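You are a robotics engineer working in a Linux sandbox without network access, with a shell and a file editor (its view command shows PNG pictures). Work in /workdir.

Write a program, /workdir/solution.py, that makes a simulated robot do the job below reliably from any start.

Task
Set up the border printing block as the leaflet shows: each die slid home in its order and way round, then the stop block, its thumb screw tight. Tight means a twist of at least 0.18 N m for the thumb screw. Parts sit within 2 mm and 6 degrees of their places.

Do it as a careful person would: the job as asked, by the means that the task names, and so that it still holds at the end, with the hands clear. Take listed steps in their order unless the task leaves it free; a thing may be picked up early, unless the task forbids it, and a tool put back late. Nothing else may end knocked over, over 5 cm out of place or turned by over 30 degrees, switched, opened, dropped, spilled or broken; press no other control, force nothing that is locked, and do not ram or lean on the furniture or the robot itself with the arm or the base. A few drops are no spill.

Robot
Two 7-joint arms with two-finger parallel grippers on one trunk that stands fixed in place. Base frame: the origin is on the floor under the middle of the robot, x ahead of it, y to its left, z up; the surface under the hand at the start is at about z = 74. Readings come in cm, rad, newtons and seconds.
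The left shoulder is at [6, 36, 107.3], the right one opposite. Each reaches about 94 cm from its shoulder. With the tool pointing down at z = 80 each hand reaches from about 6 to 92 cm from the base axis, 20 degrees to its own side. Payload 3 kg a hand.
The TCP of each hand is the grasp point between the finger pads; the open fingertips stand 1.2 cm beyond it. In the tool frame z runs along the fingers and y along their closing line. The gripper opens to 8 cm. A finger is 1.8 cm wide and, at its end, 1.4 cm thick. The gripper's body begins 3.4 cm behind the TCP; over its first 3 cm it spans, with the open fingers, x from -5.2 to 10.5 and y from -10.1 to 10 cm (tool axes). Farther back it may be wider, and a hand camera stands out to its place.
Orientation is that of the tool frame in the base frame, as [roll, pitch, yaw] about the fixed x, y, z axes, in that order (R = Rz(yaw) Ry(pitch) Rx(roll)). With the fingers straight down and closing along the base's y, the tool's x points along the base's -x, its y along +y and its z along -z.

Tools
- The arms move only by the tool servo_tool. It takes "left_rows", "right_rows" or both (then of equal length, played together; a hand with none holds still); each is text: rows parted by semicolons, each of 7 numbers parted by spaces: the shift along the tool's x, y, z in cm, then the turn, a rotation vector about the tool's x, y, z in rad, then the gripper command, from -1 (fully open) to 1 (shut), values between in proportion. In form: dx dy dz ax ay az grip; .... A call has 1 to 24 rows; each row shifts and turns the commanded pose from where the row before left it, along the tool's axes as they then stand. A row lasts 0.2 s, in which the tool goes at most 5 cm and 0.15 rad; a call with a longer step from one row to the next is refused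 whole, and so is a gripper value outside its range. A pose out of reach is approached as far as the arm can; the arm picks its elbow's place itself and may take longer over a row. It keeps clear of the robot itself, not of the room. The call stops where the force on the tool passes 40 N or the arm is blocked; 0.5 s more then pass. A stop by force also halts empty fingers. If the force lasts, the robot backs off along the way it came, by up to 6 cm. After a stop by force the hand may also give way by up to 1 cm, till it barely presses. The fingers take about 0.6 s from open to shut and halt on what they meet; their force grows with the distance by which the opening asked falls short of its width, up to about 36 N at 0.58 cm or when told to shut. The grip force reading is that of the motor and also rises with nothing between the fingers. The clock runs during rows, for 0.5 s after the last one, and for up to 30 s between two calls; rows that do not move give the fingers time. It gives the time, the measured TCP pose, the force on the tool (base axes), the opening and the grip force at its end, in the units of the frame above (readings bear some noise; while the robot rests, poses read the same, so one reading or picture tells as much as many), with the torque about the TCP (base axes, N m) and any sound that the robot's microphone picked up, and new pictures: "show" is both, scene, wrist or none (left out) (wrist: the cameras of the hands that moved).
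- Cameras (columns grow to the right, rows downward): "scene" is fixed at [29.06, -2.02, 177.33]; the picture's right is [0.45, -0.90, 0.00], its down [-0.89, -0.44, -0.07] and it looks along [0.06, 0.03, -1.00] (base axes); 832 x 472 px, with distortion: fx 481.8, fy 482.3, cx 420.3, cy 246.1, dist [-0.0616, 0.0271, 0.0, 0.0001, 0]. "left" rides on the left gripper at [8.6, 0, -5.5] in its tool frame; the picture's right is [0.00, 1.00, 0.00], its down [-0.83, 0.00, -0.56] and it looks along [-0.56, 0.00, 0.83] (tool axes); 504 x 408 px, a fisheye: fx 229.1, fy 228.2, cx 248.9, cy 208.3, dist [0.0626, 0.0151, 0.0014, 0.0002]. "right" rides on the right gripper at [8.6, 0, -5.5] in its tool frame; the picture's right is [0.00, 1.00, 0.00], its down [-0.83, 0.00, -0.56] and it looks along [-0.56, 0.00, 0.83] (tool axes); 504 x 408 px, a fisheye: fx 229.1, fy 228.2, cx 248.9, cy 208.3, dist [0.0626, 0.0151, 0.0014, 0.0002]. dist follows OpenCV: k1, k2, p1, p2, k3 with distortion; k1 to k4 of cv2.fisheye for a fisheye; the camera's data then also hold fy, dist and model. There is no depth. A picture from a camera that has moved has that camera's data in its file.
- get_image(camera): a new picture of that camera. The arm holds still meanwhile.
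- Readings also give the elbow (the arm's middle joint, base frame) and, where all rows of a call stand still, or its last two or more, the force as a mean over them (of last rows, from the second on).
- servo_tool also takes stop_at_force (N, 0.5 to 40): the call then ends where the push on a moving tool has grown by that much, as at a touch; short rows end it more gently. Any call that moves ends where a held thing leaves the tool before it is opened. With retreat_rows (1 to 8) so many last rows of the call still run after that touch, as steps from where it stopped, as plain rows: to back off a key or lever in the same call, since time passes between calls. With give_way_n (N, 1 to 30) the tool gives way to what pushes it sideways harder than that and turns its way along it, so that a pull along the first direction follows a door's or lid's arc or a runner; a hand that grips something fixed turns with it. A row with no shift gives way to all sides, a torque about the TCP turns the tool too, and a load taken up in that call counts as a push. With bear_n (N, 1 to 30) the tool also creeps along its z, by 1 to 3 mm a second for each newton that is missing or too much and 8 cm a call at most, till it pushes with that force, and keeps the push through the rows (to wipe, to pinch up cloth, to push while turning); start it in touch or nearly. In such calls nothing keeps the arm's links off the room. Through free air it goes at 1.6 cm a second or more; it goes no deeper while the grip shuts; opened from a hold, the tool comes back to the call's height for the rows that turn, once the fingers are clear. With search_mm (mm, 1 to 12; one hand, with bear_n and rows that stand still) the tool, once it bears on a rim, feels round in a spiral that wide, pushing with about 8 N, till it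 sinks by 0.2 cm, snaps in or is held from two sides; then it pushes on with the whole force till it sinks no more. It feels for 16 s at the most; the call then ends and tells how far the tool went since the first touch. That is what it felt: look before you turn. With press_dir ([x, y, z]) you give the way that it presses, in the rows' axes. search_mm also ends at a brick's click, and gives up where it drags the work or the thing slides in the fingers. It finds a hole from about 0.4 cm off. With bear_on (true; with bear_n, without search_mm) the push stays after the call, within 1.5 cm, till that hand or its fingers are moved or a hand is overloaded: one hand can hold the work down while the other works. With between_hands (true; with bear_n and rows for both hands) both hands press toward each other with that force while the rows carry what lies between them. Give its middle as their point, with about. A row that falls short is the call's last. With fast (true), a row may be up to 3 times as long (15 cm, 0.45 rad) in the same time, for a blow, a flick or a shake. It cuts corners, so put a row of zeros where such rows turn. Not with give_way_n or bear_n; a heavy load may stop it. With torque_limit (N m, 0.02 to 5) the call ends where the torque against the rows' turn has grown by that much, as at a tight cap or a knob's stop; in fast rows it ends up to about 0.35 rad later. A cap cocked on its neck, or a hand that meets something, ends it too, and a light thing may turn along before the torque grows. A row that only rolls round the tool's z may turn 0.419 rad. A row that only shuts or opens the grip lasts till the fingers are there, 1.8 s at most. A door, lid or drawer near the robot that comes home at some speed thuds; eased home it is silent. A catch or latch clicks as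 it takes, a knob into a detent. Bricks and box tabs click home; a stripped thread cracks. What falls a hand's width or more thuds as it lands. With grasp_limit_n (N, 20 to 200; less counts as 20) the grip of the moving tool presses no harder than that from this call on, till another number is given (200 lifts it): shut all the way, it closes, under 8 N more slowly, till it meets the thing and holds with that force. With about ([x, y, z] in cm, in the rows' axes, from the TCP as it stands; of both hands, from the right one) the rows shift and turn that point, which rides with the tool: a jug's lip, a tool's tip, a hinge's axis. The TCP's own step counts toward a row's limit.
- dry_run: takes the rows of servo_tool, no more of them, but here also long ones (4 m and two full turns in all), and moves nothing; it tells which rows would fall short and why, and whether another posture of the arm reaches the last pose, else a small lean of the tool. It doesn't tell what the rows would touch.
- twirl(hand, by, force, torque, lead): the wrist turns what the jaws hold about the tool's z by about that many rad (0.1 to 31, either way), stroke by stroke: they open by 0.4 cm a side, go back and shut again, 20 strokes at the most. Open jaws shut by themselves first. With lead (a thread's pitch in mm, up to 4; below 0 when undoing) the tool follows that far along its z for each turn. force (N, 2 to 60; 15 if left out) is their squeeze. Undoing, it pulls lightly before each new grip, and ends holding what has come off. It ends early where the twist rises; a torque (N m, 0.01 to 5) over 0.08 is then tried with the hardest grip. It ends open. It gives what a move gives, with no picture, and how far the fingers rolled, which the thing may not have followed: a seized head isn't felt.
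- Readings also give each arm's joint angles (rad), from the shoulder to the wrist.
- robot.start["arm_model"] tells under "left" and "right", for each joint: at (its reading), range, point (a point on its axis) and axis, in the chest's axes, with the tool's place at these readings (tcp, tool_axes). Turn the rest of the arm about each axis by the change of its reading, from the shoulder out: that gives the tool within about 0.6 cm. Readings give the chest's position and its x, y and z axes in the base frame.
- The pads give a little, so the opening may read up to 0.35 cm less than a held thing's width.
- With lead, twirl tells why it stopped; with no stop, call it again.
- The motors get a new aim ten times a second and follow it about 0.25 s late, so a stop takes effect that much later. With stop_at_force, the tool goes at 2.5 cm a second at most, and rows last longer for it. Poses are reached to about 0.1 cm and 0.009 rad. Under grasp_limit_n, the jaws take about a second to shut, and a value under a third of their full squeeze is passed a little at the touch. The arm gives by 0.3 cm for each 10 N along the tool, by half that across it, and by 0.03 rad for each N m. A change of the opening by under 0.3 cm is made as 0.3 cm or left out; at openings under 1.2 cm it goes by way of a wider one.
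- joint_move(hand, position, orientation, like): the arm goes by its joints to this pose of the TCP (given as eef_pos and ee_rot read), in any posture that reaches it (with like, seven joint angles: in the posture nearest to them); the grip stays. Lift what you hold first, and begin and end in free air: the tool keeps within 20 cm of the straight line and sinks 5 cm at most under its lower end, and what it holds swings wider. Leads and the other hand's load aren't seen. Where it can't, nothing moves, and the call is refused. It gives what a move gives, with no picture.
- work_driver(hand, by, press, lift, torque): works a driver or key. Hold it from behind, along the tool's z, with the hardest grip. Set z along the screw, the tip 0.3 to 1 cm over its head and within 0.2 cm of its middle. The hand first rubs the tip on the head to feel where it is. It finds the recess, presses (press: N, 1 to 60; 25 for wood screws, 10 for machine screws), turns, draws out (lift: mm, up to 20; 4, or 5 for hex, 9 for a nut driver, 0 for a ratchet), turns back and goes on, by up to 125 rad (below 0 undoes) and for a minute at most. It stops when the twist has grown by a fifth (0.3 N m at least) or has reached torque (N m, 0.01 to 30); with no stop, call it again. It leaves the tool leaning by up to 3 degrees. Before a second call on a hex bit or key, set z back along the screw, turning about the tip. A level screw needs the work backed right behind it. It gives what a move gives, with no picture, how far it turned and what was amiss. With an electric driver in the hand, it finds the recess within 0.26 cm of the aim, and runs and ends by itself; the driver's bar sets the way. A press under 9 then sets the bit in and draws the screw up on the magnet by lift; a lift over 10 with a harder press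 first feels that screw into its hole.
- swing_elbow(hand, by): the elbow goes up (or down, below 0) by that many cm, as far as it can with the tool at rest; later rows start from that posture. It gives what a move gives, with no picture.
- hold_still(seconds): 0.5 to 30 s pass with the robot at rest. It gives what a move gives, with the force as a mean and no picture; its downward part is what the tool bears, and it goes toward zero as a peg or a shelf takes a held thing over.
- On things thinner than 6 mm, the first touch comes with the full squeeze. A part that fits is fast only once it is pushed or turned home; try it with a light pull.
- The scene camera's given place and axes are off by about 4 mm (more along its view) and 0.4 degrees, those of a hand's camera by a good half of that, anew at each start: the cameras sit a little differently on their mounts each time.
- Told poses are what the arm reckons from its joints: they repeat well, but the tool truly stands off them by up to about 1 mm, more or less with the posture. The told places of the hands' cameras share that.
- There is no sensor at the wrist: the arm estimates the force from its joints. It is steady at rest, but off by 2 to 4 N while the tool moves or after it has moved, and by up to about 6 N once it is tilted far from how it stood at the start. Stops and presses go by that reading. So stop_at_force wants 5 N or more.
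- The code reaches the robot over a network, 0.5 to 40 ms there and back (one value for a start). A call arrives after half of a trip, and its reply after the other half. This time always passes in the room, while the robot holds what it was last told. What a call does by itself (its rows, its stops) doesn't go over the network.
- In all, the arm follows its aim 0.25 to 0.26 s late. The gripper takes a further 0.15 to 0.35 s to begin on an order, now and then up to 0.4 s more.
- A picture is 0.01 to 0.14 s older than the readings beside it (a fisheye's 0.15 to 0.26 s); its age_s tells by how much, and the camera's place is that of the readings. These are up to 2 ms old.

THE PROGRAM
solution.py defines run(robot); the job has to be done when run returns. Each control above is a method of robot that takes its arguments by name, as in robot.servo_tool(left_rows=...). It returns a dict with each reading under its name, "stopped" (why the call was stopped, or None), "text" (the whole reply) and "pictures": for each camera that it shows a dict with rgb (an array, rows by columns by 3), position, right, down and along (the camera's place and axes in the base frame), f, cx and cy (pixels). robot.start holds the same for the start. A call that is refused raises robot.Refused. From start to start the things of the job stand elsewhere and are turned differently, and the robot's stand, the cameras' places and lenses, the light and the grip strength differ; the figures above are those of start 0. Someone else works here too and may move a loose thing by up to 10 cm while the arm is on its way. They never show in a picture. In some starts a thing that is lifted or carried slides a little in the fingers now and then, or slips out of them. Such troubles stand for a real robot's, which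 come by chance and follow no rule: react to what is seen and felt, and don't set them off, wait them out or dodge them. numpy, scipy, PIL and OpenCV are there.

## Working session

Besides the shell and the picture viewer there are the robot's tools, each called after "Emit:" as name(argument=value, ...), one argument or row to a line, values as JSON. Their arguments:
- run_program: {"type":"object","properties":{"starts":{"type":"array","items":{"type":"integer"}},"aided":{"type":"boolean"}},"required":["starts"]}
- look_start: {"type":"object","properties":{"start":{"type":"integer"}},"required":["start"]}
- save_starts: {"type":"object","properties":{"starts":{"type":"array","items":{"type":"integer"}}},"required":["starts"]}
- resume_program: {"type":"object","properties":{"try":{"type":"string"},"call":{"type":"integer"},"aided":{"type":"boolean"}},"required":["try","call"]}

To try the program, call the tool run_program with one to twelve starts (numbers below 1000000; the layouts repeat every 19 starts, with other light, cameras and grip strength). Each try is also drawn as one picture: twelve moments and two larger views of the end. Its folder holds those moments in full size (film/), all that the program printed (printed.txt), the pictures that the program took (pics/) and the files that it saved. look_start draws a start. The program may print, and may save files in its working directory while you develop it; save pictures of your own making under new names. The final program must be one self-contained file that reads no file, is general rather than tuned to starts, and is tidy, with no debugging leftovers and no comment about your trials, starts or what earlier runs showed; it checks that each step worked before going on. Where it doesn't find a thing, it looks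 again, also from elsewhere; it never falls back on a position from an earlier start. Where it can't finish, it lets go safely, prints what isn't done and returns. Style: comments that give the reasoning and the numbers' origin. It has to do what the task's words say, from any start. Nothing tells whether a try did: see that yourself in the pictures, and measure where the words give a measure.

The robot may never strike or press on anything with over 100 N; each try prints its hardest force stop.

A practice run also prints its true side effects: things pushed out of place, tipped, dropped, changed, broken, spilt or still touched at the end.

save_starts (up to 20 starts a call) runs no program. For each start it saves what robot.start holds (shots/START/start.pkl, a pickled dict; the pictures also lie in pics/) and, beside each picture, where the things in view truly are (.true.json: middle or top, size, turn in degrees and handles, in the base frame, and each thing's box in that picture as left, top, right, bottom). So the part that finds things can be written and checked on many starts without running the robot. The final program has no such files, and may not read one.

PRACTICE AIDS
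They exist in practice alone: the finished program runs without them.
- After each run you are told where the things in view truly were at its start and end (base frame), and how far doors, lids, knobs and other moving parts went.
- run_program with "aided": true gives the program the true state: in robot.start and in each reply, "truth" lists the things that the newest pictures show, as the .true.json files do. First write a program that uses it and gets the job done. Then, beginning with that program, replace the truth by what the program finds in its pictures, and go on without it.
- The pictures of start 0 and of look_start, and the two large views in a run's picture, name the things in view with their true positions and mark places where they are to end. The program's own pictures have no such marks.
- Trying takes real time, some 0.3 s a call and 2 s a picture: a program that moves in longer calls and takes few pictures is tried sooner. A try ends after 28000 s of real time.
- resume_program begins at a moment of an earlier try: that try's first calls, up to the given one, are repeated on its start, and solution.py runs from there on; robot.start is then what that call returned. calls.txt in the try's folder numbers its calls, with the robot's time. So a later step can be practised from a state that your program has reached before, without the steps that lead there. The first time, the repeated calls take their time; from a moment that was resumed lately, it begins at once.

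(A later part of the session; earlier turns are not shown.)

```bash
cd /workdir && cat dev/p3_motion.py
```

```text
# --------------------------------------------------------------------------------------------------
# Moving
# --------------------------------------------------------------------------------------------------

CARRY_Z = MAT_Z + 8.7       # a part hangs up to 3.5 cm under the TCP, and the filled holder is 4.3 high
HIGH_Z = 104.5              # the fingertips pass over the leaflet, which is 26.5 cm high
WRIST = -20.7 * EZ          # in the tool frame, from the arm's model
# Either arm at its parking place with the elbow up, from where it stays up on the way to the mat.
PARKED_JOINTS = [0.1, -0.85, -0.53, 2.79, -0.43, 1.17, -1.05]


class Mishap(Exception):
    """A step did not work out; the job goes on from a fresh look."""


def facing(yaw):
    """The tool pointing down, its camera looking toward this heading."""
    return turn(EZ, yaw) @ DOWN


class Arm:
    """One arm: its last readings, what it holds, and which poses suit it."""

    def __init__(self, name, start):
        self.name, self.side = name, 1 if name == "left" else -1
        self.shoulder = np.array([6, 36 * self.side, 107.3])
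        self.park = Pose((34, 50 * self.side, HIGH_Z), facing(-55 * self.side))     # watching the work
        self.opening = 8.0          # as asked; 0 is a full squeeze
        self.holds = None           # name of the part between the fingers ...
        self.grasp = None           # ... its pose in the tool frame ...
        self.grip_width = None      # ... and the opening that it gave
        self.read(start)

    def read(self, reply):
        if reply.get(self.name + "_eef_pos") is not None:
            R = Rotation.from_euler("xyz", reply[self.name + "_ee_rot"]).as_matrix()
            self.tool, self.width = Pose(reply[self.name + "_eef_pos"], R), reply[self.name + "_width"]
            self.joints, self.elbow = (np.array(reply[self.name + key]) for key in ("_joint angles", "_elbow"))

    def parked(self):
        return np.linalg.norm(self.tool.p - self.park.p) < 1

    def droop(self):
        """How far the elbow has sunk sideways, out of the upright plane through shoulder and wrist."""
        return abs((self.elbow - self.shoulder) @ unit(np.cross(self.tool(WRIST) - self.shoulder, EZ)))

    def shape(self):
        return hand_shape(round(float(self.width), 1))

    def easy_yaw(self, point):
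        """The tool's yaw with the last joint in the middle of its range (from the arm's model)."""
        return heading(point - self.shoulder) - 45 * self.side

    def split(self, pose):
        """An orientation as a lean from straight down and a yaw, the yaw counted as the wrist turns."""
        z = pose.R[:, 2]
        lean = unit(np.cross(-EZ, z)) * angle(-EZ, z)
        easy = self.easy_yaw(pose.p)
        return lean, easy + (heading(-(turn(-lean, 1) @ pose.R)[:, 0]) - easy + 180) % 360 - 180

    def strain(self, pose):
        """0 for an easy pose, more toward the arm's limits, infinite beyond them.

        The last joint turns 164 degrees each way, and the elbow can add a few. The wrist gets 80.6 cm
        from the shoulder.
        """
        twist = abs(self.split(pose)[1] - self.easy_yaw(pose.p))
        stretch = np.linalg.norm(pose(WRIST) - self.shoulder)
        across = -pose.p[1] * self.side
        if twist > 170 or stretch > 79.5 or across > 27:
            return np.inf
        return (max(twist - 110, 0) / 30 + max(stretch - 70, 0) / 6 + max(36 - stretch, 0) / 8
                + max(across - 10, 0) / 15)

    def line(self, a, b, step, turn_step=7.8, ease=False):
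        """Poses from a to b, at most step cm and turn_step degrees apart (a row takes 5 and 8.6)."""
        (lean_a, yaw_a), (lean_b, yaw_b) = self.split(a), self.split(b)
        shift, lean, yaw = b.p - a.p, lean_b - lean_a, yaw_b - yaw_a
        rows = max(np.linalg.norm(shift) / step, (abs(yaw) + np.linalg.norm(lean)) / turn_step)
        speeds = np.ones(max(int(np.ceil(rows)), 1))
        if ease:
            speeds = np.r_[0.3, 0.65, speeds, 0.65, 0.3]
        return [Pose(a.p + shift * t, turn(lean_a + lean * t, 1) @ facing(yaw_a + yaw * t))
                for t in np.cumsum(speeds) / speeds.sum()]

    def through(self, goals, *args, **kwargs):
        return [pose for a, b in zip([self.tool] + goals, goals) for pose in self.line(a, b, *args, **kwargs)]

    def rows(self, poses):
        """Rows are relative. They count from the measured pose, so that the arm's errors don't add up."""
        steps = [a.inv() @ b for a, b in zip([self.tool] + poses, poses)]
        return "; ".join(" ".join("%.5f" % v for v in (*s.p, *rotvec(s.R), 1 - self.opening / 4)) for s in steps)


class Workplace:
    """The robot, and what it knows of the things before it."""

    def __init__(self, robot):
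        self.robot = robot
        self.arms = [Arm(name, robot.start) for name in ("left", "right")]
        self.things = {}
        self.mounts = {arm.name: np.zeros(6) for arm in self.arms}

    def other(self, arm):
        return self.arms[arm is self.arms[0]]

    def note(self, reply):
        """Takes in the readings of a call, and raises a Mishap if a part has left the fingers."""
        for arm in self.arms:
            arm.read(reply)
            if arm.holds:
                self.things[arm.holds] = arm.tool @ arm.grasp
        stopped = reply.get("stopped") or ""
        for arm in self.arms:
            said = "left the tool" in stopped and f"{self.other(arm).name} hand" not in stopped
            if arm.holds and (said or arm.width < 0.5 * arm.grip_width):
                name, arm.holds = arm.holds, None
                pose = self.things[name]        # it is looked for right under where it was
                self.things[name] = standing(SHAPES[name], np.r_[pose.p[:2], MAT_Z], pose.R)
                raise Mishap(f"the {name} slipped out")
        return stopped

    def play(self, paths, **options):
        """Runs {arm: poses}, and two still rows so that a picture after it is sharp. Gives why it stopped."""
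        count = max(len(poses) for poses in paths.values()) + 2
        for first in range(0, count, 24):
            rows = {arm.name + "_rows": arm.rows((poses + poses[-1:] * count)[first:min(first + 24, count)])
                    for arm, poses in paths.items()}
            stopped = self.note(self.robot.servo_tool(**rows, **options))
            if stopped:
                return stopped
        return None

    def move(self, arm, *goals, step=3.5):
        """Straight lines through free air."""
        stopped = self.play({arm: arm.through(list(goals), step, ease=True)})
        if stopped:
            raise Mishap(f"the {arm.name} arm was stopped: {stopped}")

    def creep(self, arm, goal, step=0.45, force=8):
        """A straight line that ends at a touch; the force reading is off by up to 4 N. True if it touched."""
        return bool(self.play({arm: arm.through([goal], step, 2, ease=True)}, stop_at_force=force))

    def settle(self, arm, goal):
        """Goes to a pose nearby and takes out what the joints' friction leaves of the way."""
        if not self.creep(arm, goal, 0.3) and np.linalg.norm(goal.p - arm.tool.p) > 0.04:
            self.creep(arm, goal, 0.3)

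    def fingers(self, arm, opening):
        arm.opening = float(np.clip(opening, 0, 8))
        self.note(self.robot.servo_tool(**{arm.name + "_rows": arm.rows([arm.tool])}))

    def twirl(self, arm, **how):
        """Gives why it stopped. Its last stroke may be over half a turn, so the wrist goes back the same way."""
        before = arm.joints[6]
        stopped = self.note(self.robot.twirl(hand=arm.name, **how))
        back = np.degrees(before - arm.joints[6])
        self.play({arm: [arm.tool @ Pose(R=turn(EZ, a)) for a in np.linspace(0, back, int(abs(back) / 7) + 2)]})
        return stopped

    def look(self, arm):
        picture = self.robot.get_image(camera=arm.name)["pictures"][arm.name]
        return View(picture, arm.name, [(a.shape(), a.tool) for a in self.arms], self.mounts, self.things)

    def clearance(self, arm, tool, opening, skip=()):
        """The room (cm) that the hand has in this pose, beyond a margin for what is not known exactly."""
        hand, other = hand_shape(round(opening, 1)), self.other(arm)
        local = np.vstack([hand.edge, hand.face])
        if arm.holds and arm.holds not in skip:
            local = np.vstack([local, arm.grasp(SHAPES[arm.holds].edge)])
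        points, margin = tool(local), np.where(local[:, 2] > -1.6, 0.1, 0.4)
        room = (points[:, 2] - ground_height(self.things["mat"], points) - margin).min()
        obstacles = [(SHAPES[n], pose, 0.4 if n == "leaflet" else 0) for n, pose in self.things.items()
                     if n not in ("mat", arm.holds, *skip)]
        if "hand" not in skip:
            obstacles.append((other.shape(), other.tool, 1))
        for shape, pose, extra in obstacles:
            q = pose.inv()(points)
            near = ((q > shape.low - 3) & (q < shape.high + 3)).all(1)
            if near.any():
                room = min(room, (shape.distance(q[near]) - margin[near] - extra).min())
        return room

    def reaches(self, arm, *goals):
        """Whether the arm itself says that it gets through these poses."""
        poses = arm.through(list(goals), 100, 80)
        try:
            reply = self.robot.dry_run(**{arm.name + "_rows": arm.rows(poses)})
        except self.robot.Refused:
            return False
        return not reply.get(arm.name + " hand would fall short")

    def route(self, arm, goal):
        """A way to a pose in free air, round the leaflet and the other hand; None if there is none."""
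        start, opening = arm.tool, max(arm.opening, arm.width)
        inward = unit((self.things["mat"].p - EX * 8 - goal.p) * (1, 1, 0))
        away = -self.things["leaflet"].R[:, 1]
        routes = [[goal]]
        for shift in (4 * EZ, 6 * away, 6 * away + 5 * EZ, 12 * away + 8 * EZ, 12 * inward + 8 * EZ):
            routes += [[goal.moved(shift), goal], [start.moved(shift), goal],
                       [start.moved(shift), goal.moved(shift), goal]]
        routes.append([Pose((*p.p[:2], HIGH_Z + 4), p.R) for p in (start, goal)] + [goal])
        least = min(0.3, *(self.clearance(arm, pose, opening) - 0.1 for pose in (start, goal)))
        for route in routes:
            if (all(self.clearance(arm, pose, opening) > least for pose in arm.through(route, 2.5))
                    and self.reaches(arm, *route)):
                return route
        return None

    def travel(self, arm, goal):
        """Goes to a pose in free air; by way of the parking place if the arm's posture bars the way."""
        # The elbow sinks a little with many moves. Left to go on, it would let the wrist down on the table.
        if arm.droop() > 10 and not arm.parked():
            self.note(self.robot.swing_elbow(hand=arm.name, by=40))
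        route = self.route(arm, goal)
        if route is None:
            self.park(arm)
            route = self.route(arm, goal)
        if route is None:
            raise Mishap(f"the {arm.name} hand has no free way")
        self.move(arm, *route)

    def rise(self, arm):
        """Draws the tool back along the fingers, clear of what is between them, and up to carrying height."""
        back = arm.tool @ Pose(-2.5 * EZ)
        if arm.tool.p[2] < CARRY_Z - 0.3 or np.linalg.norm(arm.tool.p - self.other(arm).tool.p) < 5:
            self.move(arm, back, back.moved(EZ * max(CARRY_Z - back.p[2], 0)), step=2)

    def park(self, arm):
        """Takes the hand to its own side, and the arm out of a posture that is near the joints' ends."""
        if not arm.parked():
            self.rise(arm)
            route = self.route(arm, arm.park)
            if route:
                self.move(arm, *route)
            else:       # as high as it gets, since a move by the joints may sink by 5 cm
                self.move(arm, arm.tool.moved(EZ * max(HIGH_Z + 4 - arm.tool.p[2], 0)))
        if not arm.parked() or np.abs(arm.joints - PARKED_JOINTS)[[0, 2]].max() > 0.4:
            angles = Rotation.from_matrix(arm.park.R).as_euler("xyz")
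            self.note(self.robot.joint_move(hand=arm.name, position=arm.park.p.tolist(),
                                            orientation=angles.tolist(), like=PARKED_JOINTS))

    def visit(self, arm, goal):
        """Travels to a pose with the other arm out of the way."""
        self.park(self.other(arm))
        self.travel(arm, goal)

    def look_at(self, point, height, yaws=None, arms=None):
        """Takes a picture of a point from about this height above it, with the first of the yaws that suits."""
        found = []
        for arm in arms or self.arms:
            choice = yaws or arm.easy_yaw(point) + np.array([0, 45, -45, 90, -90])
            for (rank, yaw), back in itertools.product(enumerate(choice), (0, 4, 8)):
                R, homeward = facing(yaw), unit((arm.shoulder - point) * (1, 1, 0))
                pose = Pose(point + EZ * height + (R[:, 0] + homeward / 2) * back, R)
                cost = arm.strain(pose) + 0.5 * rank + back / 5 + 0.4 * arm.parked()
                found.append((cost, arm, pose))
        for cost, arm, pose in sorted(found, key=lambda f: f[0]):
            if cost < np.inf and self.clearance(arm, pose, 8, ["hand"]) > 0.5:
                self.park(self.other(arm))
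                if self.reaches(arm, pose):
                    self.travel(arm, pose)
                    return self.look(arm)
        raise Mishap("there is no place to look from")
```

```bash
cd /workdir && sed -n 1,430p dev/p4_job.py
```

```text
# --------------------------------------------------------------------------------------------------
# Keeping track of the things on the table
# --------------------------------------------------------------------------------------------------

PARTS = DIES + ["stop", "screw"]
STOP_PLACE = HOLE - STOP_HOLE       # its hole over the thread; it then just touches the lips
STOP_TOP = FLOOR + STOP_HEIGHT
SCREW_SEAT = STOP_TOP - NECK        # the screw's middle with its head on the stop block


class Bench(Workplace):
    """Finds the things on the table, and finds them again when they have moved."""

    def __init__(self, robot):
        super().__init__(robot)
        self.places = {}        # each part's place in the holder's frame, in the order of fitting
        self.searches = collections.Counter()

    def overview(self, nearer=0):
        """Both hands pass over the table side by side, above everything, and take eight pictures."""
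        views = []
        for arm in self.arms if "leaflet" in self.things else ():       # at the start they are high up
            self.park(arm)
        for x, y in ((58, 10), (58, -10), (38, -10), (38, 10)):
            goals = {arm: Pose((x - nearer, y + 20 * arm.side, HIGH_Z), DOWN) for arm in self.arms}
            self.play({arm: arm.through([goal], 4, ease=True) for arm, goal in goals.items()})
            views += [self.look(arm) for arm in self.arms]
        self.play({arm: arm.through([arm.park], 4, ease=True) for arm in self.arms})
        return views

    def surroundings(self, point=None, reach=14):
        """The area (x0, x1, y0, y1) around a point, or the whole mat. The table ends 5 cm before the mat."""
        rim = self.things["mat"](SHAPES["mat"].edge)
        corners = rim if point is None else np.array([point])
        (x0, y0, _), (x1, y1, _) = corners.min(0) - reach, corners.max(0) + reach
        x0 = max(x0, rim[:, 0].min() - 5)
        return x0, max(x1, x0 + reach), y0, y1

    def find_fixtures(self):
        """Finds the mat, the leaflet, the holder and the screw rest. Gives the pictures."""
        for nearer in (0, 6, -6):
            views = self.overview(nearer)
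            self.things.clear()
            for name, z, yaws, step in (("mat", MAT_Z, range(0, 180, 10), 3),
                                        ("leaflet", TABLE_Z, range(-140, -35, 10), 2.5),
                                        ("holder", MAT_Z, range(0, 360, 15), 2),
                                        ("rest", MAT_Z, [0], 1.5)):
                area = (30, 80, -30, 30) if name == "mat" else self.surroundings(reach=24 * (name == "leaflet"))
                fits = [(merit(views, name, pose), pose) for pose in find_upright(views, name, area, z, yaws, step)]
                # Right fits score 0.5 and more; a patch that has the colours but not the edges, about 0.2.
                if fits and best_of(fits)[0] > 0.35:
                    self.things[name] = best_of(fits)[1]
                if "mat" not in self.things:
                    break
                if name == "mat":
                    for view in views:
                        view.forget()
            if {"leaflet", "holder"} <= set(self.things):
                return views
        raise Mishap("the mat, the leaflet or the holder is not to be seen")

    def calibrate(self, arm):
        """Finds how the camera sits on the hand, from how the holder seems to shift as the hand turns."""
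        for _ in range(3):
            self.mounts[arm.name] = np.zeros(6)
            views, seen = [], []
            for yaw in (-80, 0, 80):
                point = self.things["holder"].p
                yaws = list(arm.easy_yaw(point) + yaw + np.array([0, 20, -20]))
                views.append(self.look_at(point + EZ * FLOOR, 10, yaws, [arm]))
                seen.append(self.track_holder(views[-1:], (1, 1, 0.5, 0.002, 0.002, 0.3)).p - EZ * MAT_Z)
            A = np.vstack([np.hstack([np.eye(3)[:, :2], -view.told.R]) for view in views])
            x = np.linalg.lstsq(A, np.concatenate(seen), rcond=0.05)[0]
            holder = Pose((*x[:2], MAT_Z), turn(EZ, heading(self.things["holder"].R[:, 0])))
            if np.abs(A @ x - np.concatenate(seen)).max() < 0.3:        # else it was moved meanwhile
                self.mounts[arm.name][:3] = x[2:]
                self.things["holder"] = fit_edges(views, SHAPES["holder"], holder, FLAT, calibrate=True)
                return
        raise Mishap(f"the {arm.name} camera's pictures do not agree")

    def read_order(self):
        """Gives the dies from the closed end on, each with whether the leaflet has it upside down."""
        for height, yaw in ((13, 0), (17, 20), (11, -20), (20, 0)):
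            leaflet = self.things["leaflet"]
            view = self.look_at(leaflet(SHEET @ (9, 4.85, 0)), height, [heading(leaflet.R[:, 1]) + yaw])
            order = read_leaflet(view, leaflet)
            if order:
                print("The leaflet shows:", ", ".join(n + " (upside down)" * flipped for n, flipped in order))
                return order
        raise Mishap("the leaflet cannot be read")

    def prepare(self):
        """Finds everything, and works out from the leaflet where each part is to go."""
        views = self.find_fixtures()
        for arm in self.arms:
            self.calibrate(arm)
        for slot, (name, flipped) in enumerate(self.read_order()):
            self.places[name] = Pose((END_WALL + (slot + 0.5) * DIE_LENGTH, 0, FLOOR), turn(EZ, 180 * flipped))
        self.places["stop"] = Pose((STOP_PLACE, 0, FLOOR + STOP_HEIGHT / 2))
        self.places["screw"] = Pose((HOLE, 0, SCREW_SEAT))
        for view in views:
            view.forget()
        self.survey(views)

    def in_holder(self, name):
        return self.things["holder"].inv() @ self.things[name]

    def held(self, name):
        return name in [arm.holds for arm in self.arms]

    def seated(self, name):
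        """Whether a part stands on the holder's floor in line with the channel; the screw: in its hole."""
        if name not in self.things or self.held(name):
            return False
        pose = self.in_holder(name)
        x, y, z = pose(SHAPES[name].low * EZ)
        if name == "screw":
            return np.hypot(x - HOLE, y) < 0.6 and 0.3 < z < STOP_TOP - 0.5 and pose.R[2, 2] > 0.95
        square = min(abs(pose.R[0, 0]), pose.R[2, 2]) > 0.99        # within 8 degrees
        return square and abs(x) < 11 and abs(y) < 0.3 and abs(z - FLOOR) < 0.3

    def misfit(self, name):
        """How far a part is from its place: the shift in the holder's axes (cm) and the turn (degrees)."""
        pose, place = self.in_holder(name), self.places[name]
        turned = angle(pose.R[:, 2], EZ)
        if name != "screw":
            along = angle(pose.R[:, 0], place.R[:, 0])
            turned = max(turned, min(along, 180 - along) if name == "sun" else along)
        return pose.p - place.p, turned

    def track_holder(self, views, sigmas=FLAT, pushed=0):
        """Updates the holder's pose. pushed: how far it may have been shoved toward its closed end."""
        shape, old = SHAPES["holder"], self.things["holder"]
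        last = Pose((*old.p[:2], MAT_Z), turn(EZ, heading(old.R[:, 0])))
        riders = {name: self.in_holder(name) for name in PARTS if self.seated(name)}

        def carry(holder):      # what is in it goes along
            self.things.update({name: holder @ pose for name, pose in riders.items()}, holder=holder)

        def rated(start, bonus=0):
            carry(start)
            fit = fit_edges(views, shape, start, sigmas)
            carry(fit)
            return merit(views, "holder", fit) + bonus, fit

        starts = [last @ Pose(-x * EX) for x in np.arange(0.4, pushed + 0.5, 0.4)]
        heights = (0, -0.3, 0.3, -0.6, 0.6) if sigmas[2] > 0.1 else (0,)       # as an unknown camera sees it
        starts += [align(views, shape, last.moved(z * EZ), (0.5, 0.5, 0, 0, 0, 0.03)) for z in heights]
        score, pose = best_of([rated(last, 0.02)] + [rated(start) for start in starts])
        if score < 0.5:
            for name in riders:
                del self.things[name]
            yaws = heading(last.R[:, 0]) + np.arange(-45, 50, 10)
            moved = find_upright(views, "holder", self.surroundings(last.p), MAT_Z, yaws, 1.5)
            score, pose = best_of([(score, pose)] + [rated(start, -0.05) for start in moved])
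        carry(pose if score > 0.22 else old)        # in the hand's shade a right fit scores down to 0.3
        if score <= 0.22:
            raise Mishap("the holder is not where it was")
        return pose

    def with_seated(self, name, views, fits):
        """Picks the best of a part's fits. Where it could be seated in the holder, it most likely is."""
        score, pose = best_of(fits)
        # A right fit scores about 0.8, and 1.1 for a die that shows its motif.
        if score > 0.2 and (score < 0.85 or pose.R[2, 2] < 0.7 if name in DIES else score < 0.7):
            score, pose = best_of([(score, pose), overturn(views, name, pose, self.things)])
        x, y, _ = self.things["holder"].inv()(pose(SHAPES[name].middle))
        if name == "screw":
            likely = np.hypot(x - HOLE, y) < 1.5
            starts = [Pose((HOLE, 0, SCREW_SEAT + z)) for z in np.arange(0, 1.3, 0.2)]
        else:
            likely = abs(x) < 12 and abs(y) < 2
            starts = [standing(SHAPES[name], np.array([x + dx, 0, FLOOR]), turn(EZ, yaw))
                      for dx in np.arange(-1.6, 1.7, 0.4) for yaw in (0, 180)]
        if likely:
            seated_score, seated = fit_seated(views, name, [self.things["holder"] @ start for start in starts])
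            if seated_score + 0.12 > score:
                return seated
        return pose

    def spot(self, name, views, area, passes=(False, True)):
        """Searches pictures for a part, first as it usually lies, and notes it if it is there."""
        self.things.pop(name, None)
        for any_posture in passes:
            fits = find_part(views, name, area, self.things, any_posture)
            pose = self.with_seated(name, views, fits) if fits else None
            if fits and believable(views, name, pose) and (any_posture or name not in DIES or pose.R[2, 2] > 0.7):
                self.things[name] = pose
                return True
        return False

    def survey(self, views=None):
        """Finds all the loose parts anew. A fallen die may hide its motif, so the upright ones come first."""
        if views is None:
            views = self.overview()
            self.track_holder(views)
        loose = [name for name in PARTS if not self.seated(name) and not self.held(name)]
        for name in loose:
            self.things.pop(name, None)
        for any_posture, name in itertools.product((False, True), loose):
            if name not in self.things:
                self.spot(name, views, self.surroundings(reach=10), [any_posture])

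    def search(self, name):
        """Looks for a lost part over the whole table from above, and then patch by patch from close by.

        What it sees from afar may be a look-alike, so every second time the patches are gone through anyway.
        """
        self.survey()
        self.searches[name] += 1
        if self.searches[name] % 2 == 0:
            self.things.pop(name, None)
        for y, x in itertools.product((-10, 10), (-28, -9, 9, 28)):
            if name in self.things:
                return
            point = self.things["mat"]((x * np.sign(y), y, 0))
            views = [self.look_at(point, height, yaws) for height, yaws in ((14, None), (12, [90, -90, 0]))]
            self.spot(name, views, self.surroundings(point, 20))
        if name not in self.things:
            raise Mishap(f"the {name} is not to be found")

    def track(self, name, views, pushed=0):
        """Updates a part's pose. False if it is no longer about where it was."""
        last = self.things[name]
        if SHAPES["holder"].distance(self.in_holder(name).p) < 5:
            self.track_holder(views[-1:], pushed=pushed)
        if not pushed:      # else it was the part that pushed, so it has not ridden along with the holder
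            last = self.things[name]
        fits = [(-1, last)] if self.seated(name) else [refine(views, name, last, self.things)]
        pose = self.with_seated(name, views, fits)
        if name == "screw":     # its roll doesn't show, and keeping it keeps the choice of grasp steady
            pose = Pose(pose.p, toward(last.R[:, 2], pose.R[:, 2]) @ last.R)
        if believable(views[-1:], name, pose):
            self.things[name] = pose
            return True
        self.spot(name, views[-1:], self.surroundings(last.p))
        return False


# --------------------------------------------------------------------------------------------------
# Taking and putting down loose parts
# --------------------------------------------------------------------------------------------------

HOVER = 4.5     # cm behind a grasp: the fingertips clear the part, and the camera has it close

# tool: the tool's pose in the part's frame. direct: the part can go on into the holder in this grasp.
Grasp = collections.namedtuple("Grasp", "tool width cost direct")
# part: the part's pose. later: the tool's poses after the grasp, or None if the part is to be put down.
Plan = collections.namedtuple("Plan", "cost arm part grasp later opening", defaults=[None])


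def grasps(name, pose):
    """The ways to take a part that lies in this pose, upright or leaning about the closing line."""
    down = -pose.R[2]
    rolling = name == "screw" and abs(down[2]) < 0.7
    if rolling:     # across the shank, 0.6 cm clear of the head; or else across the head, or from end to end
        across = unit(np.cross(down, EZ))
        seats = [(turn(EZ, roll) @ across, -0.9 * EZ, 0.25 + abs(roll) / 30, SHANK, abs(roll) / 15)
                 for roll in (0, 10, -10)]
        seats += [(across, SHAPES[name].middle, 0.45, 2 * HEAD_RADIUS, 0.5), (EZ, 0 * EZ, 0.45, HEAD_TOP - TIP, 1)]
    elif name == "screw":       # standing on its head: by the shank; on its tip: by the head's rim
        seat = (-1.2 * EZ, 0, SHANK) if down[2] > 0 else (NECK * EZ, 1.35, 2 * HEAD_RADIUS)
        seats = [(turn(EZ, yaw) @ EY, *seat, 0) for yaw in range(0, 180, 45)]
    elif name == "stop":        # the fingertips end 0.55 cm over its underside, and so over the bay's walls
        seats = [(EY, 0 * EZ, 1.0, STOP_WIDTH, 0), (EX, 0 * EZ, 1.0, STOP_LENGTH, 0.5),
                 (EZ, 0 * EZ, 0, STOP_HEIGHT, 0.5)]
    else:                       # the fingertips end 1.35 cm over its foot, and so 0.45 cm over the lips
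        seats = [(EY, 1.85 * EZ, 0.7, DIE_WIDTH, 0), (EX, 1.6 * EZ, 0.7, DIE_LENGTH, 0.2),
                 (EZ, 1.4 * EZ, 0.4, DIE_HEIGHT + 0.09, 1)]
        if down[2] > 0.7:       # upside down, its foot stands out over the long sides
            seats = [(EY, 0.3 * EZ, 0, FOOT_WIDTH, 0.2), (EX, 1.3 * EZ, 0.7, DIE_LENGTH, 0)]
    # Beside an obstacle the fingers may only find room off the middle of the faces.
    asides = (0,) if name == "screw" else (0, 1.1, -1.1)
    for (axis, point, back, width, cost), sign in itertools.product(seats, (1, -1)):
        if abs(axis @ down) > 0.7:
            continue
        faces = [a for a in (*np.eye(3), *-np.eye(3)) if abs(a @ axis) < 0.1]
        if rolling:
            faces = [unit(down * (1, 1, 0))] if axis is EZ else [np.cross(EZ, axis), np.cross(axis, EZ)]
        square = max(faces, key=lambda a: a @ down)
        for lean, aside in itertools.product((0, 15, -15, 30, -30, 45, -45), asides):
            R = tool_axes(sign * axis, turn(axis, lean) @ square)
            if name == "screw":     # the other hand needs the head free, and no camera beside it
                direct = lean == 0 and width == SHANK and R[2, 0] < 0.5
            else:
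                from_above = square[2] < -0.5 or name == "stop" and square[2] > 0.5
                direct = abs(lean) <= 15 and not aside and axis is EY and from_above
            tool = Pose(point, R) @ Pose((aside, 0, -back - abs(lean) / 150))
            yield Grasp(tool, width, cost + abs(lean) / 12 + 4 * abs(aside), direct)


def ways_down(name, grasp, worst):
    """Directions in a held part that may point up when it is put down, the best first.

    Rank 0 is upright, or leaning so little that it falls upright (a die tips at 50 degrees). Rank 1 is
    on a side, which is the way from upside down to upright. Rank 2 is however it hangs in the fingers.
    """
    back, closing = -grasp.R[2], grasp.R[1]
    if name == "screw":
        upright, sides = [unit(back * (1, 1, 0)) if abs(back[2]) < 0.8 else EZ * np.sign(back[2])], []
    else:
        top = EZ * np.sign(back[2]) if name == "stop" else EZ
        upright = [turn(closing, lean) @ top for lean in (0, 15, -15, 30, -30)]
        sides = [turn(closing, lean) @ way[2] for lean in (0, 15, -15) for way in postures(name)[1:5]]
    return sum((upright, sides, [back])[:worst + 1], [])


class Handler(Bench):
    """Takes loose parts in a grasp that suits the next step, and moves them where none does."""

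    def helper(self):
        """The arm on the side of the holder's closed end. It fetches the screw and then holds the holder."""
        return max(self.arms, key=lambda arm: -arm.side * self.things["holder"].R[1, 0])

    def ready(self, name):
        """Whether a part stands in the holder the right way round, so that it only has to be slid."""
        return name != "screw" and self.seated(name) and self.misfit(name)[1] < 10

    def in_bay(self, name):
        """Where a part is set down: a die 1.2 cm short of the lips, the stop block 3.5 mm short of its place."""
        place = self.places[name]
        if name == "stop":
            return place.moved(0.35 * EX)
        return Pose((LIP_END + 1.2 + DIE_LENGTH / 2, 0, FLOOR), place.R)

    def onward(self, name, arm, tool):
        """The poses that the tool has to reach at the holder in a direct grasp; None if not this arm."""
        if name == "screw":
            return [] if arm is self.helper() else None
        stops = [self.places[name]] if self.ready(name) else [self.in_bay(name), self.places[name]]
        return [self.things["holder"] @ stop @ tool for stop in stops]

    def options(self, name, lying, change=0.4):
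        """Plans for a part that lies so, the easiest first. change: the cost of bringing in a parked arm."""
        plans = []
        for pose in [lying] + [lying @ Pose(R=turn(EZ, 180))] * (name == "sun"):
            for arm, grasp in itertools.product(self.arms, grasps(name, pose)):
                cost = arm.strain(pose @ grasp.tool) + grasp.cost + change * arm.parked()
                later = self.onward(name, arm, grasp.tool) if grasp.direct else None
                if later is not None:
                    plans.append(Plan(cost + max(map(arm.strain, later), default=0), arm, pose, grasp, later))
                plans.append(Plan(cost + 6, arm, pose, grasp, None))
        return sorted((plan for plan in plans if plan.cost < np.inf), key=lambda plan: plan.cost)

    def free_places(self, arm, name, grasp, worst=2):
        """Tool poses that put a part down on the mat, in the clear and easy to take again; the best first."""
        others = [(SHAPES[n], pose.inv()) for n, pose in self.things.items() if n not in (name, "mat")]
        places = self.things["mat"](grid(-26, 27, -11.5, 12, 2.3, 0).reshape(-1, 3))
        room = np.min([shape.distance(back(places + EZ)) for shape, back in others], 0).clip(None, 8)
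        away = np.linalg.norm(places[:, :2] - (50, 10 * arm.side), axis=1)      # where the arm leans most freely
        places = places[np.argsort(away - 4 * room)][:12]
        for up, place in itertools.product(ways_down(name, grasp, worst), places):
            up, found = grasp.R @ up, []
            for yaw in range(-135, 136, 45) if angle(up, -EZ) < 62 else ():
                R = facing(arm.easy_yaw(place) + yaw) @ toward(up, -EZ)
                lying = standing(SHAPES[name], place + 0.05 * EZ, R @ grasp.R)
                tool = lying @ grasp.inv()
                lacking = np.clip(-self.clearance(arm, tool, 7, [name, "hand"]), 0, None)
                if arm.strain(tool) < 1.5 and lacking < (0.05, 0.4, 1)[worst]:      # it may drop by that much
                    then = self.options(name, levelled(name, lying, self.things["mat"]))
                    cost = arm.strain(tool) + 5 * lacking + abs(yaw) / 900 + (then[0].cost if then else 20)
                    found.append((-cost, tool.moved(EZ * lacking)))
            if found:
                yield best_of(found)[1]

    def plan(self, name, change=0.4):
        """The first of the options for which there is room and which the arm says it reaches, or None.

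        A part that no grasp can stand upright is turned part of the way, or at least moved into the open.
        """
        for worst, plan in itertools.product(range(3), self.options(name, self.things[name], change)):
            arm, tool = plan.arm, plan.part @ plan.grasp.tool
            hover = tool @ Pose(-HOVER * EZ)
            if angle(tool.R[:, 2], -EZ) > 58:
                continue
            openings = [min(plan.grasp.width + spare, 8) for spare in (2.4, 1.2, 0.7)[:2 + (worst > 0)]]
            opening = next((w for w in openings
                            if all(self.clearance(arm, p, w, [name, "hand"]) > 0 for p in (tool, hover))), None)
            if opening is None:
                continue
            later = plan.later
            if later is None:
                later = list(itertools.islice(self.free_places(arm, name, plan.grasp.tool.inv(), worst), 1))
                if not later:
                    continue
            self.park(self.other(arm))
            if self.reaches(arm, hover, tool, hover, *later):
                return plan._replace(opening=opening)
        return None

    def shove(self, name):
        """Pushes a part that no grasp gets at by 6 cm with the shut fingers, toward room and the mat's middle."""
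        pose, found = self.things[name], []
        points, middle = pose(SHAPES[name].edge), pose(SHAPES[name].middle)
        for way in range(0, 360, 15):
            d = turn(EZ, way) @ EX
            rooms = [gaps(name, pose.moved(d * s), self.things)[1] for s in (0, 1, 2, 4, 6)]
            gain = min(rooms[-1], 5) - np.linalg.norm(middle + 6 * d - self.things["mat"].p) / 8
            if min(rooms) < min(rooms[0], 0) - 0.1:
                continue
            behind = middle - d * (((middle - points) @ d).max() + 1.9)      # the shut fingers are 2.8 cm thick
            for arm, yaw, up in itertools.product(self.arms, range(0, 360, 90), (0.3, 0.9)):
                start = Pose((*behind[:2], points[:, 2].min() + up + 1.27), facing(way + yaw))
                if arm.strain(start) < 2:
                    found.append((arm.strain(start) + up - gain, arm, start, start.moved(d * 6.7)))
        for _, arm, start, end in sorted(found, key=lambda f: f[0]):
            hover = start.moved(EZ * HOVER)
            if all(self.clearance(arm, p, 0, [name, "hand"]) > 0 for p in [hover] + arm.line(start, end, 1)):
                self.park(self.other(arm))
                if self.reaches(arm, hover, start, end):
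                    arm.opening = 0
                    self.travel(arm, hover)
                    if not self.creep(arm, start):
                        self.creep(arm, end, 0.3)
                        self.things[name] = pose.moved((end.p - start.p) * 0.9)
                    self.rise(arm)
                    self.fingers(arm, 6)
                    return

    def approach(self, name):
        """Measures a part from two sides and ends with a hand right over it. Gives the plan."""
        for count in range(5):
            if name not in self.things:
                self.search(name)
            plan, yaws = self.plan(name), list(np.arange(0, 360, 60) + 100 * count)
            if plan:
                tool = plan.part @ plan.grasp.tool
                yaw = plan.arm.split(tool)[1]
```

```bash
cd /workdir && sed -n 431,861p dev/p4_job.py
```

```text
                roomy = 1 if plan.arm.easy_yaw(tool.p) > yaw else -1
                yaws = list(yaw + roomy * np.array([50, 90, 20, -50, 140]))
            views = [self.look_at(self.things[name](SHAPES[name].middle), 11, yaws, plan and [plan.arm])]
            while self.track(name, views) and len(views) < 4:
                if name == "screw" and self.seated(name):       # it may have taken the thread: it stays
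                    return None
                plan = self.plan(name, 1.5 * len(views))        # so that the arms don't keep taking turns
                if plan is None:
                    if count:       # only after a second look has shown the same
                        self.shove(name)
                    break
                hover = plan.part @ plan.grasp.tool @ Pose(-HOVER * EZ)
                off = plan.arm.tool.inv() @ hover
                plan.arm.opening = plan.opening
                if len(views) > 1 and np.linalg.norm(off.p) < 1.5 and np.linalg.norm(rotvec(off.R)) < 0.3:
                    self.move(plan.arm, hover, step=1)
                    return plan
                self.visit(plan.arm, hover)
                views.append(self.look(plan.arm))
        raise Mishap(f"no hand gets at the {name}")

    def grip(self, arm, name, grasp):
        """Shuts the fingers. The pads give, so the opening reads up to 0.35 cm under the part's width."""
        self.fingers(arm, 0)
        if not -0.4 < arm.width - grasp.width < 0.07:
            self.fingers(arm, max(arm.width, grasp.width) + 1.2)
            raise Mishap(f"the fingers did not close on the {name}")
        arm.holds, arm.grasp, arm.grip_width = name, grasp.tool.inv(), arm.width
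        self.things[name] = arm.tool @ arm.grasp

    def take(self, name, plan):
        tool = plan.part @ plan.grasp.tool
        if self.creep(plan.arm, tool) and np.linalg.norm(plan.arm.tool.p - tool.p) > 0.25:
            raise Mishap(f"the hand met something on its way down to the {name}")
        self.grip(plan.arm, name, plan.grasp)

    def lift(self, plan):
        """Lifts the gripped part. True if it can go on; if not, it is put down for a better grasp."""
        self.rise(plan.arm)
        if plan.grasp.width != SHANK:       # a screw held by its shank is hidden behind the fingers
            self.check_grasp(plan.arm)
        if plan.later is None:
            self.put_down(plan.arm)
        return plan.later is not None

    def check_grasp(self, arm, views=None):
        """Measures how the part sits in the fingers, as it may have slid. Gives the pictures."""
        views = views or [self.look(arm)]
        score, pose = fit_held(views, arm.holds, self.things[arm.holds], arm.tool)
        if score < (0.2 if arm.holds == "stop" else 0.35):      # in the hand's shade light wood reads dark
            raise Mishap(f"the {arm.holds} sits badly in the fingers")
        self.things[arm.holds], arm.grasp = pose, arm.tool.inv() @ pose
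        return views

    def let_go(self, arm):
        arm.holds = None
        self.fingers(arm, arm.width + 1.4)
        self.rise(arm)

    def put_down(self, arm):
        """Sets what the hand holds on a free part of the mat."""
        name = arm.holds
        self.park(self.other(arm))
        for _ in range(2):
            places = (tool for worst in range(3)
                      for tool in itertools.islice(self.free_places(arm, name, arm.grasp, worst), 6))
            tool = next((tool for tool in places if self.reaches(arm, tool.moved(EZ * 6), tool)), None)
            if tool:
                break
            self.park(arm)      # its posture may be what bars the way
        else:
            raise Mishap(f"there is no place to put the {name} down")
        self.travel(arm, tool.moved(EZ * 6))
        self.move(arm, tool.moved(EZ * 1.5), step=1.5)
        self.creep(arm, tool, 0.2, 7)
        self.let_go(arm)


# --------------------------------------------------------------------------------------------------
# The job
# --------------------------------------------------------------------------------------------------

# The fingertips end 0.2 cm short of the head's underside, so that they never meet the stop block.
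BY_HEAD = Grasp(Pose((NECK + 1.4) * EZ, DOWN), 2 * HEAD_RADIUS, 0, True)


class Job(Handler):
    """Fits the parts one after the other, each checked in a picture before the next is begun."""

    def __init__(self, robot):
        super().__init__(robot)
        self.tight = False
        self.goes = collections.Counter()

    def is_home(self, name):
        """The task allows 2 mm and 6 degrees. The screw can't be too low, as the stop block bears it."""
        if not self.seated(name):
            return False
        shift, turned = self.misfit(name)
        if name == "screw":
            return self.tight and max(*np.abs(shift[:2]), shift[2]) < 0.2 and turned < 6
        return np.abs(shift).max() < 0.2 and turned < 6

    def sight(self, arm, pushed=0):
        """Measures the held part and the holder in one picture, so that the camera's errors cancel."""
        views = self.check_grasp(arm)
        self.track_holder(views, pushed=pushed)
        return views

    def inspect(self, name, pushed):
        """Looks at the holder from above and measures a part that has been slid along it."""
        point = (self.things[name].p + self.things["holder"].p) / 2
        arm = min(self.arms, key=Arm.parked)
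        views = [self.look_at(point, 10, [arm.split(arm.tool)[1], arm.easy_yaw(point)], [arm])]
        self.track(name, views, pushed)

    def lower(self, arm, place, grasp):
        """Brings the held part over a place in the bay, sets it down there and grips it anew."""
        def aligned(height):
            return (self.things["holder"] @ place @ arm.grasp.inv()).moved(EZ * height)

        name = arm.holds
        for height, go in ((4.3, self.visit), (1.5, self.move)):        # over the dies; then over the lips
            for _ in range(3):
                go(arm, aligned(height))
                self.sight(arm)
                if np.linalg.norm(aligned(height).p - arm.tool.p) < 0.6:
                    break
        if self.clearance(arm, aligned(0.2), arm.width + 0.8, [name]) < -0.1:
            raise Mishap(f"the {name} has slid too far in the fingers")
        # The bay's walls, 3 mm high, leave 1.3 mm a side. If the part lands on one, it is tried beside that.
        for aside in (0, 0.12, -0.12, 0.24, -0.24):
            self.settle(arm, aligned(0.7).moved(self.things["holder"].R[:, 1] * aside))
            self.creep(arm, arm.tool.moved(EZ * -0.6), 0.15, 7)      # it drops the last millimetre
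            if arm.tool.p[2] - aligned(0).p[2] < 0.25:
                break
            self.move(arm, arm.tool.moved(0.4 * EZ), step=0.4)
        else:
            raise Mishap(f"the {name} does not go down into the bay")
        # Let go and gripped anew, the part stands flat on the floor however it hung in the fingers.
        arm.holds = None
        self.fingers(arm, grasp.width + 0.7)
        self.creep(arm, self.things["holder"] @ place @ grasp.tool, 0.3)
        self.grip(arm, name, grasp)

    def slide(self, arm, place):
        """Slides the held part along the channel and 2 mm beyond its place. Gives the last stretch.

        The holder is loose and gives way to 1 N, so neither the end nor a jam can be felt. The 2 mm
        shove it along, which makes sure of the end, and pictures on the way show a jam. A die's foot
        has 1 mm under the lips, and lifted by that it would carry the holder off, so it is kept down.
        """
        height = arm.tool.p[2] - MAT_Z - 0.03
        self.sight(arm)
        for _ in range(8):
            holder, part = self.things["holder"], self.in_holder(arm.holds)
            now = holder.inv() @ arm.tool
            askew = (heading(part.R[:, 0]) + 90) % 180 - 90
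            self.settle(arm, holder @ Pose((now.p[0], now.p[1] - part.p[1], height), turn(EZ, -askew) @ now.R))
            left = part.p[0] - place.p[0] + 0.2
            stretch = left if left < 4.6 else 3.4 if part.p[0] > LIP_END else 4
            if self.creep(arm, arm.tool.moved(-holder.R[:, 0] * stretch), 0.45, 16):
                raise Mishap(f"the {arm.holds} sticks in the channel")
            if stretch == left:
                return stretch
            self.sight(arm, pushed=stretch)
            if (holder.inv() @ self.things["holder"]).p[0] < -0.8:
                break
        raise Mishap(f"the {arm.holds} drags the holder along")

    def fit_block(self, name):
        """One go at a die or the stop block: into the bay, and from there along the channel."""
        plan = self.approach(name)
        arm, place, ready = plan.arm, self.places[name], self.ready(name) and plan.later is not None
        under_lips = name in DIES and self.seated(name) and self.in_holder(name).p[0] < LIP_END + DIE_LENGTH / 2
        if under_lips and not ready:        # lifting it would lift the holder
            raise Mishap(f"no hand can slide the {name} on")
        # For sliding it is held 2.5 mm higher than for carrying, so that no fingertip catches on the holder.
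        sliding = plan.grasp._replace(tool=plan.grasp.tool @ Pose(-0.25 * EZ))
        self.take(name, plan._replace(grasp=sliding) if ready else plan)
        if not ready:
            if not self.lift(plan):
                return
            self.lower(arm, self.in_bay(name), sliding)
        pushed = self.slide(arm, place)
        self.let_go(arm)
        self.inspect(name, pushed)

    def hand_over(self, giver, taker):
        """The giver, holding the shank, offers the head; the taker grips it along its fingers."""
        lean = 90 - angle(giver.grasp.R[:, 2], EZ) / 2      # both lean alike, cameras down and outward
        R = turn(EX, -giver.side * lean) @ facing(-90 * giver.side)

        def meeting(screw, back=0):
            axis, level = screw.R[:, 2], facing(-90 * taker.side)[:, 1]
            return Pose(screw(BY_HEAD.tool.p + back * EZ), tool_axes(unit(level - axis * (level @ axis)), -axis))

        def viewing(screw):
            """Two places for the taker's camera, 7 cm apart so that they tell the distance."""
            return meeting(screw, 6.5).moved(-6 * EX), meeting(screw, 3)

        def half_way(arm, aside):
            """A tool that leans by way of this pose has its wrist bend upward, and not down to the table."""
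            tipped = turn(EY, 25) @ turn(EX, -35 * arm.side) @ facing(-90 * arm.side)
            poses = [Pose((*places[0], z), tipped).moved(EY * aside * arm.side) for z in heights]
            return next((pose for pose in poses if self.clearance(arm, pose, 5, ["hand"]) > 1.5), poses[-1])

        # Beside the holder and as low as there is room, in case the screw drops. Within 42 cm of the robot's
        # middle, the arms would be folded nearly to their ends.
        x, y, _ = self.things["holder"].p
        places = [(max(x + ahead, 42), aside) for ahead in (-10 if x > 52 else 9, -4, 4)
                  for aside in (np.clip(y, -4, 4), 0, 6, -6)]
        heights = np.arange(MAT_Z + 7, MAT_Z + 22, 1.5)
        self.visit(giver, half_way(giver, 0))
        self.travel(taker, half_way(taker, 16))
        for place, z in itertools.product(places, heights):
            offer = Pose((*place, z) - R @ giver.grasp.p, R)
            poses = *viewing(offer @ giver.grasp), meeting(offer @ giver.grasp)
            if (self.clearance(giver, offer, 1) > 0.8 and self.reaches(giver, offer)
                    and all(self.clearance(taker, pose, 5, ["hand", "screw"]) > 0.8 for pose in poses)):
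                self.travel(giver, offer)
                if self.reaches(taker, *poses):
                    break
        else:
            raise Mishap("the hands find no place to meet")
        # The giver's camera sees the screw from behind and in shade; the taker's has the head full face.
        taker.opening = 5
        for _ in range(3):
            expected, views = self.things["screw"], []
            for pose in viewing(expected):
                self.travel(taker, pose)
                views.append(self.look(taker))
            self.check_grasp(giver, views)
            if np.linalg.norm(meeting(self.things["screw"]).p - meeting(expected).p) < 0.5:
                break
        self.move(taker, meeting(self.things["screw"], 2), step=1)
        self.creep(taker, meeting(self.things["screw"]), 0.3)
        self.grip(taker, "screw", BY_HEAD)
        giver.holds = None
        self.fingers(giver, 2.5)
        clear = (giver.tool @ Pose(-8 * EZ)).moved(EY * 4 * giver.side)
        self.move(giver, giver.tool @ Pose(-2.5 * EZ), clear, step=2)
        self.park(giver)

    def over_thread(self):
        """The driving hand's orientation: upright, the camera outside the open end, clear of the helper."""
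        return facing(heading(-self.things["holder"].R[:, 0]))

    def insert_screw(self, arm):
        """Lowers the screw through the stop block until its tip stands in the mouth of the thread."""
        def aligned(depth):
            """The tool's pose that has the screw upright, its tip this deep in the stop block's hole."""
            axis = self.over_thread() @ arm.grasp.R[:, 2]
            R = toward(axis, EZ) @ self.over_thread()
            return Pose(self.things["stop"]((STOP_HOLE, 0, STOP_HEIGHT / 2 - depth)) - R @ arm.grasp(TIP * EZ), R)

        def depth():
            return aligned(0).p[2] - arm.tool.p[2]

        self.check_grasp(arm)
        for height, go in ((3, self.visit), (0.8, self.move)):
            for _ in range(3):
                go(arm, aligned(-height))
                self.things["stop"] = fit_seated(self.sight(arm), "stop", [self.things["stop"]])[1]
                if np.linalg.norm(aligned(-height).p - arm.tool.p) < 0.4:
                    break
        # The hole leaves the shank 0.7 mm a side. The picture is about that good across the line of sight,
        # and worse along it, so the tip dabs at points 1 mm apart, the likeliest first, until it goes in.
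        dabs = [np.array([x + y % 2 / 2, y * 0.87, 0]) / 10 for x in range(-4, 4) for y in (0, 1, -1)]
        for dab in sorted(dabs, key=lambda dab: np.linalg.norm(dab * (1, 1.5, 0))):
            self.settle(arm, aligned(-0.35).moved(self.over_thread() @ dab))
            self.creep(arm, arm.tool.moved(-1.2 * EZ), 0.15, 7)
            if depth() > 0.5:
                break
            self.move(arm, arm.tool.moved(0.4 * EZ), step=0.4)
        # The stop block is loose, so the shank can draw its hole over the thread.
        offset = self.things["holder"](HOLE * EX) - self.things["stop"](STOP_HOLE * EX)
        if depth() > 0.5:
            self.creep(arm, arm.tool.moved(offset * (1, 1, 0) - EZ * (STOP_HEIGHT + 0.3 - depth())), 0.15, 7)
        if depth() < STOP_HEIGHT - 0.4:
            raise Mishap("the screw does not go through the stop block")
        arm.holds = None
        self.fingers(arm, 2 * HEAD_RADIUS + 1.4)
        self.move(arm, arm.tool.moved(2 * EZ), step=1)

    def hold_holder(self, arm):
        """Grips the holder at its closed end, the camera outward, so that it cannot turn with the screw."""
        def seat(height):
            return (self.things["holder"] @ Pose((-10, 0, 1.75), DOWN)).moved(EZ * height)

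        arm.opening = 8
        self.travel(arm, seat(6.5))
        self.track_holder([self.look(arm)])
        self.move(arm, seat(4), step=1.5)
        self.creep(arm, seat(0))
        self.fingers(arm, 0)
        if abs(arm.width - 5.6) > 0.4:
            raise Mishap("the fingers did not close on the holder")

    def tighten(self, driver, helper):
        """Turns the screw down with the tool's axis on the screw's, while the other hand holds the holder."""
        def on_head(height):
            """The grasp of the screw that is this far above its seat."""
            seat = self.things["holder"] @ self.places["screw"]
            return Pose(seat(BY_HEAD.tool.p + height * EZ), self.over_thread())

        def grip_at(height):
            driver.opening = 2 * HEAD_RADIUS + 1.4
            self.move(driver, on_head(height))
            self.settle(driver, on_head(height))

        driver.opening = 2 * HEAD_RADIUS + 1.4
        self.visit(driver, on_head(2.8))
        self.hold_holder(helper)
        self.move(driver, on_head(2.8), step=1)
        if not self.track("screw", [self.look(driver)]) or not self.seated("screw"):
            raise Mishap("the screw is not in its hole")
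        self.move(driver, on_head(2.1), step=1)
        self.creep(driver, on_head(0.3), 0.3)
        # It has 6 turns of 1 mm to go, and each call makes 2. The twist is felt to about 0.1 N m, so 0.3 is
        # asked for the task's 0.18; and in case it was felt too early, one more call follows, and five in all.
        felt = 0
        for count in range(1, 8):
            grip_at(0.2)
            stopped = self.twirl(driver, by=12.5, force=15, torque=0.3, lead=1.0)
            if stopped and "twist" not in stopped and "too hard" not in stopped:
                raise Mishap(f"the screw can't be turned: {stopped}")
            felt += bool(stopped or felt)
            if felt >= 2 and count >= 5:
                break
        if felt:
            # A last nip in the full grip, until the pads slip on the knurl: the most that the fingers can give.
            grip_at(0.05)
            self.fingers(driver, 0)
            self.tight = abs(driver.width - 2 * HEAD_RADIUS) < 0.3
            self.play({driver: driver.through([driver.tool.nudged(0.25 * np.eye(6)[5])], 1, 2)})
        self.let_go(driver)
        self.let_go(helper)
        self.park(helper)

    def check_all(self):
        """Measures every part from both sides of the block; from there the screw's height shows to 1 mm."""
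        point, along = self.things["holder"].p, heading(self.things["holder"].R[:, 0])
        views = [self.look_at(point, 11, list(along + yaw + np.array([0, 30, -30, 60, -60]))) for yaw in (90, -90)]
        self.track_holder(views)
        self.things.update({name: self.things["holder"] @ place for name, place in self.places.items()})
        for name in self.places:
            heights = np.arange(0, 1.3, 0.2) if name == "screw" else [0]
            score, self.things[name] = fit_seated(views, name, [self.things[name].moved(z * EZ) for z in heights])
            if score < 0.4:     # it is not there
                del self.things[name]

    def fit_screw(self, name):
        """One go at the screw. If it already stands in its hole, it only has to be turned."""
        helper = self.helper()
        driver = self.other(helper)
        plan = None if self.seated(name) else self.approach(name)
        if plan:
            self.take(name, plan)
            if not self.lift(plan):
                return
            self.hand_over(helper, driver)
            self.insert_screw(driver)
        self.tighten(driver, helper)
        self.check_all()

    def recover(self):
        """After a mishap: draws the empty hands back, and puts down a part that is held in the air."""
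        for arm in sorted(self.arms, key=lambda arm: bool(arm.holds)):
            if arm.holds and self.things[arm.holds].p[2] > MAT_Z + FLOOR + 1:
                self.rise(arm)
                self.put_down(arm)
            elif not arm.parked():
                self.let_go(arm)

    def persist(self, step, done, goes):
        """Repeats a step until it has worked. A refused call or a fit that breaks down is a mishap too."""
        trouble = False
        for _ in range(goes):
            try:
                if trouble:
                    self.recover()
                trouble = False
                step()
                if done():
                    return True
            except Exception as mishap:
                trouble = True
                print("Trouble:", mishap)
        return False

    def fit(self, name):
        """One go at a part. Other things may have been moved too, so every third go starts from a survey."""
        self.goes[name] += 1
        for arm in self.arms:
            if abs(arm.joints[2]) > 1.6:        # the upper arm has rolled over half way to its end
                self.park(arm)
        if self.goes[name] % 3 == 0:
            self.survey()
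        if name == "screw":
            self.fit_screw(name)
        else:
            self.fit_block(name)

    def withdraw(self):
        """Parks the arms. What could not be put away is lowered until it touches, and let go there."""
        for arm in sorted(self.arms, key=lambda arm: not arm.holds):
            if arm.holds:
                self.creep(arm, arm.tool.moved(EZ * (TABLE_Z + 1.3 - arm.tool.p[2])), force=7)
                self.let_go(arm)
            if "leaflet" in self.things:
                self.park(arm)

    def undone(self):
        return [name for name in PARTS if name not in self.places or not self.is_home(name)]

    def run(self):
        """A part that has fallen may need three goes to be stood upright again, hence as many as 15."""
        if self.persist(self.prepare, lambda: True, 3):
            fitted = (self.persist(lambda: self.fit(name), lambda: self.is_home(name), 15) for name in self.places)
            if not all(fitted):
                self.persist(self.recover, lambda: True, 1)
            elif self.undone():     # a second look, before a part that was home is given up
                self.persist(self.check_all, lambda: True, 1)
        self.persist(self.withdraw, lambda: True, 2)
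        undone = ", ".join(self.undone())
        print("Not in place or not tight: " + undone if undone else "The block is set up.")


def run(robot):
    Job(robot).run()
```

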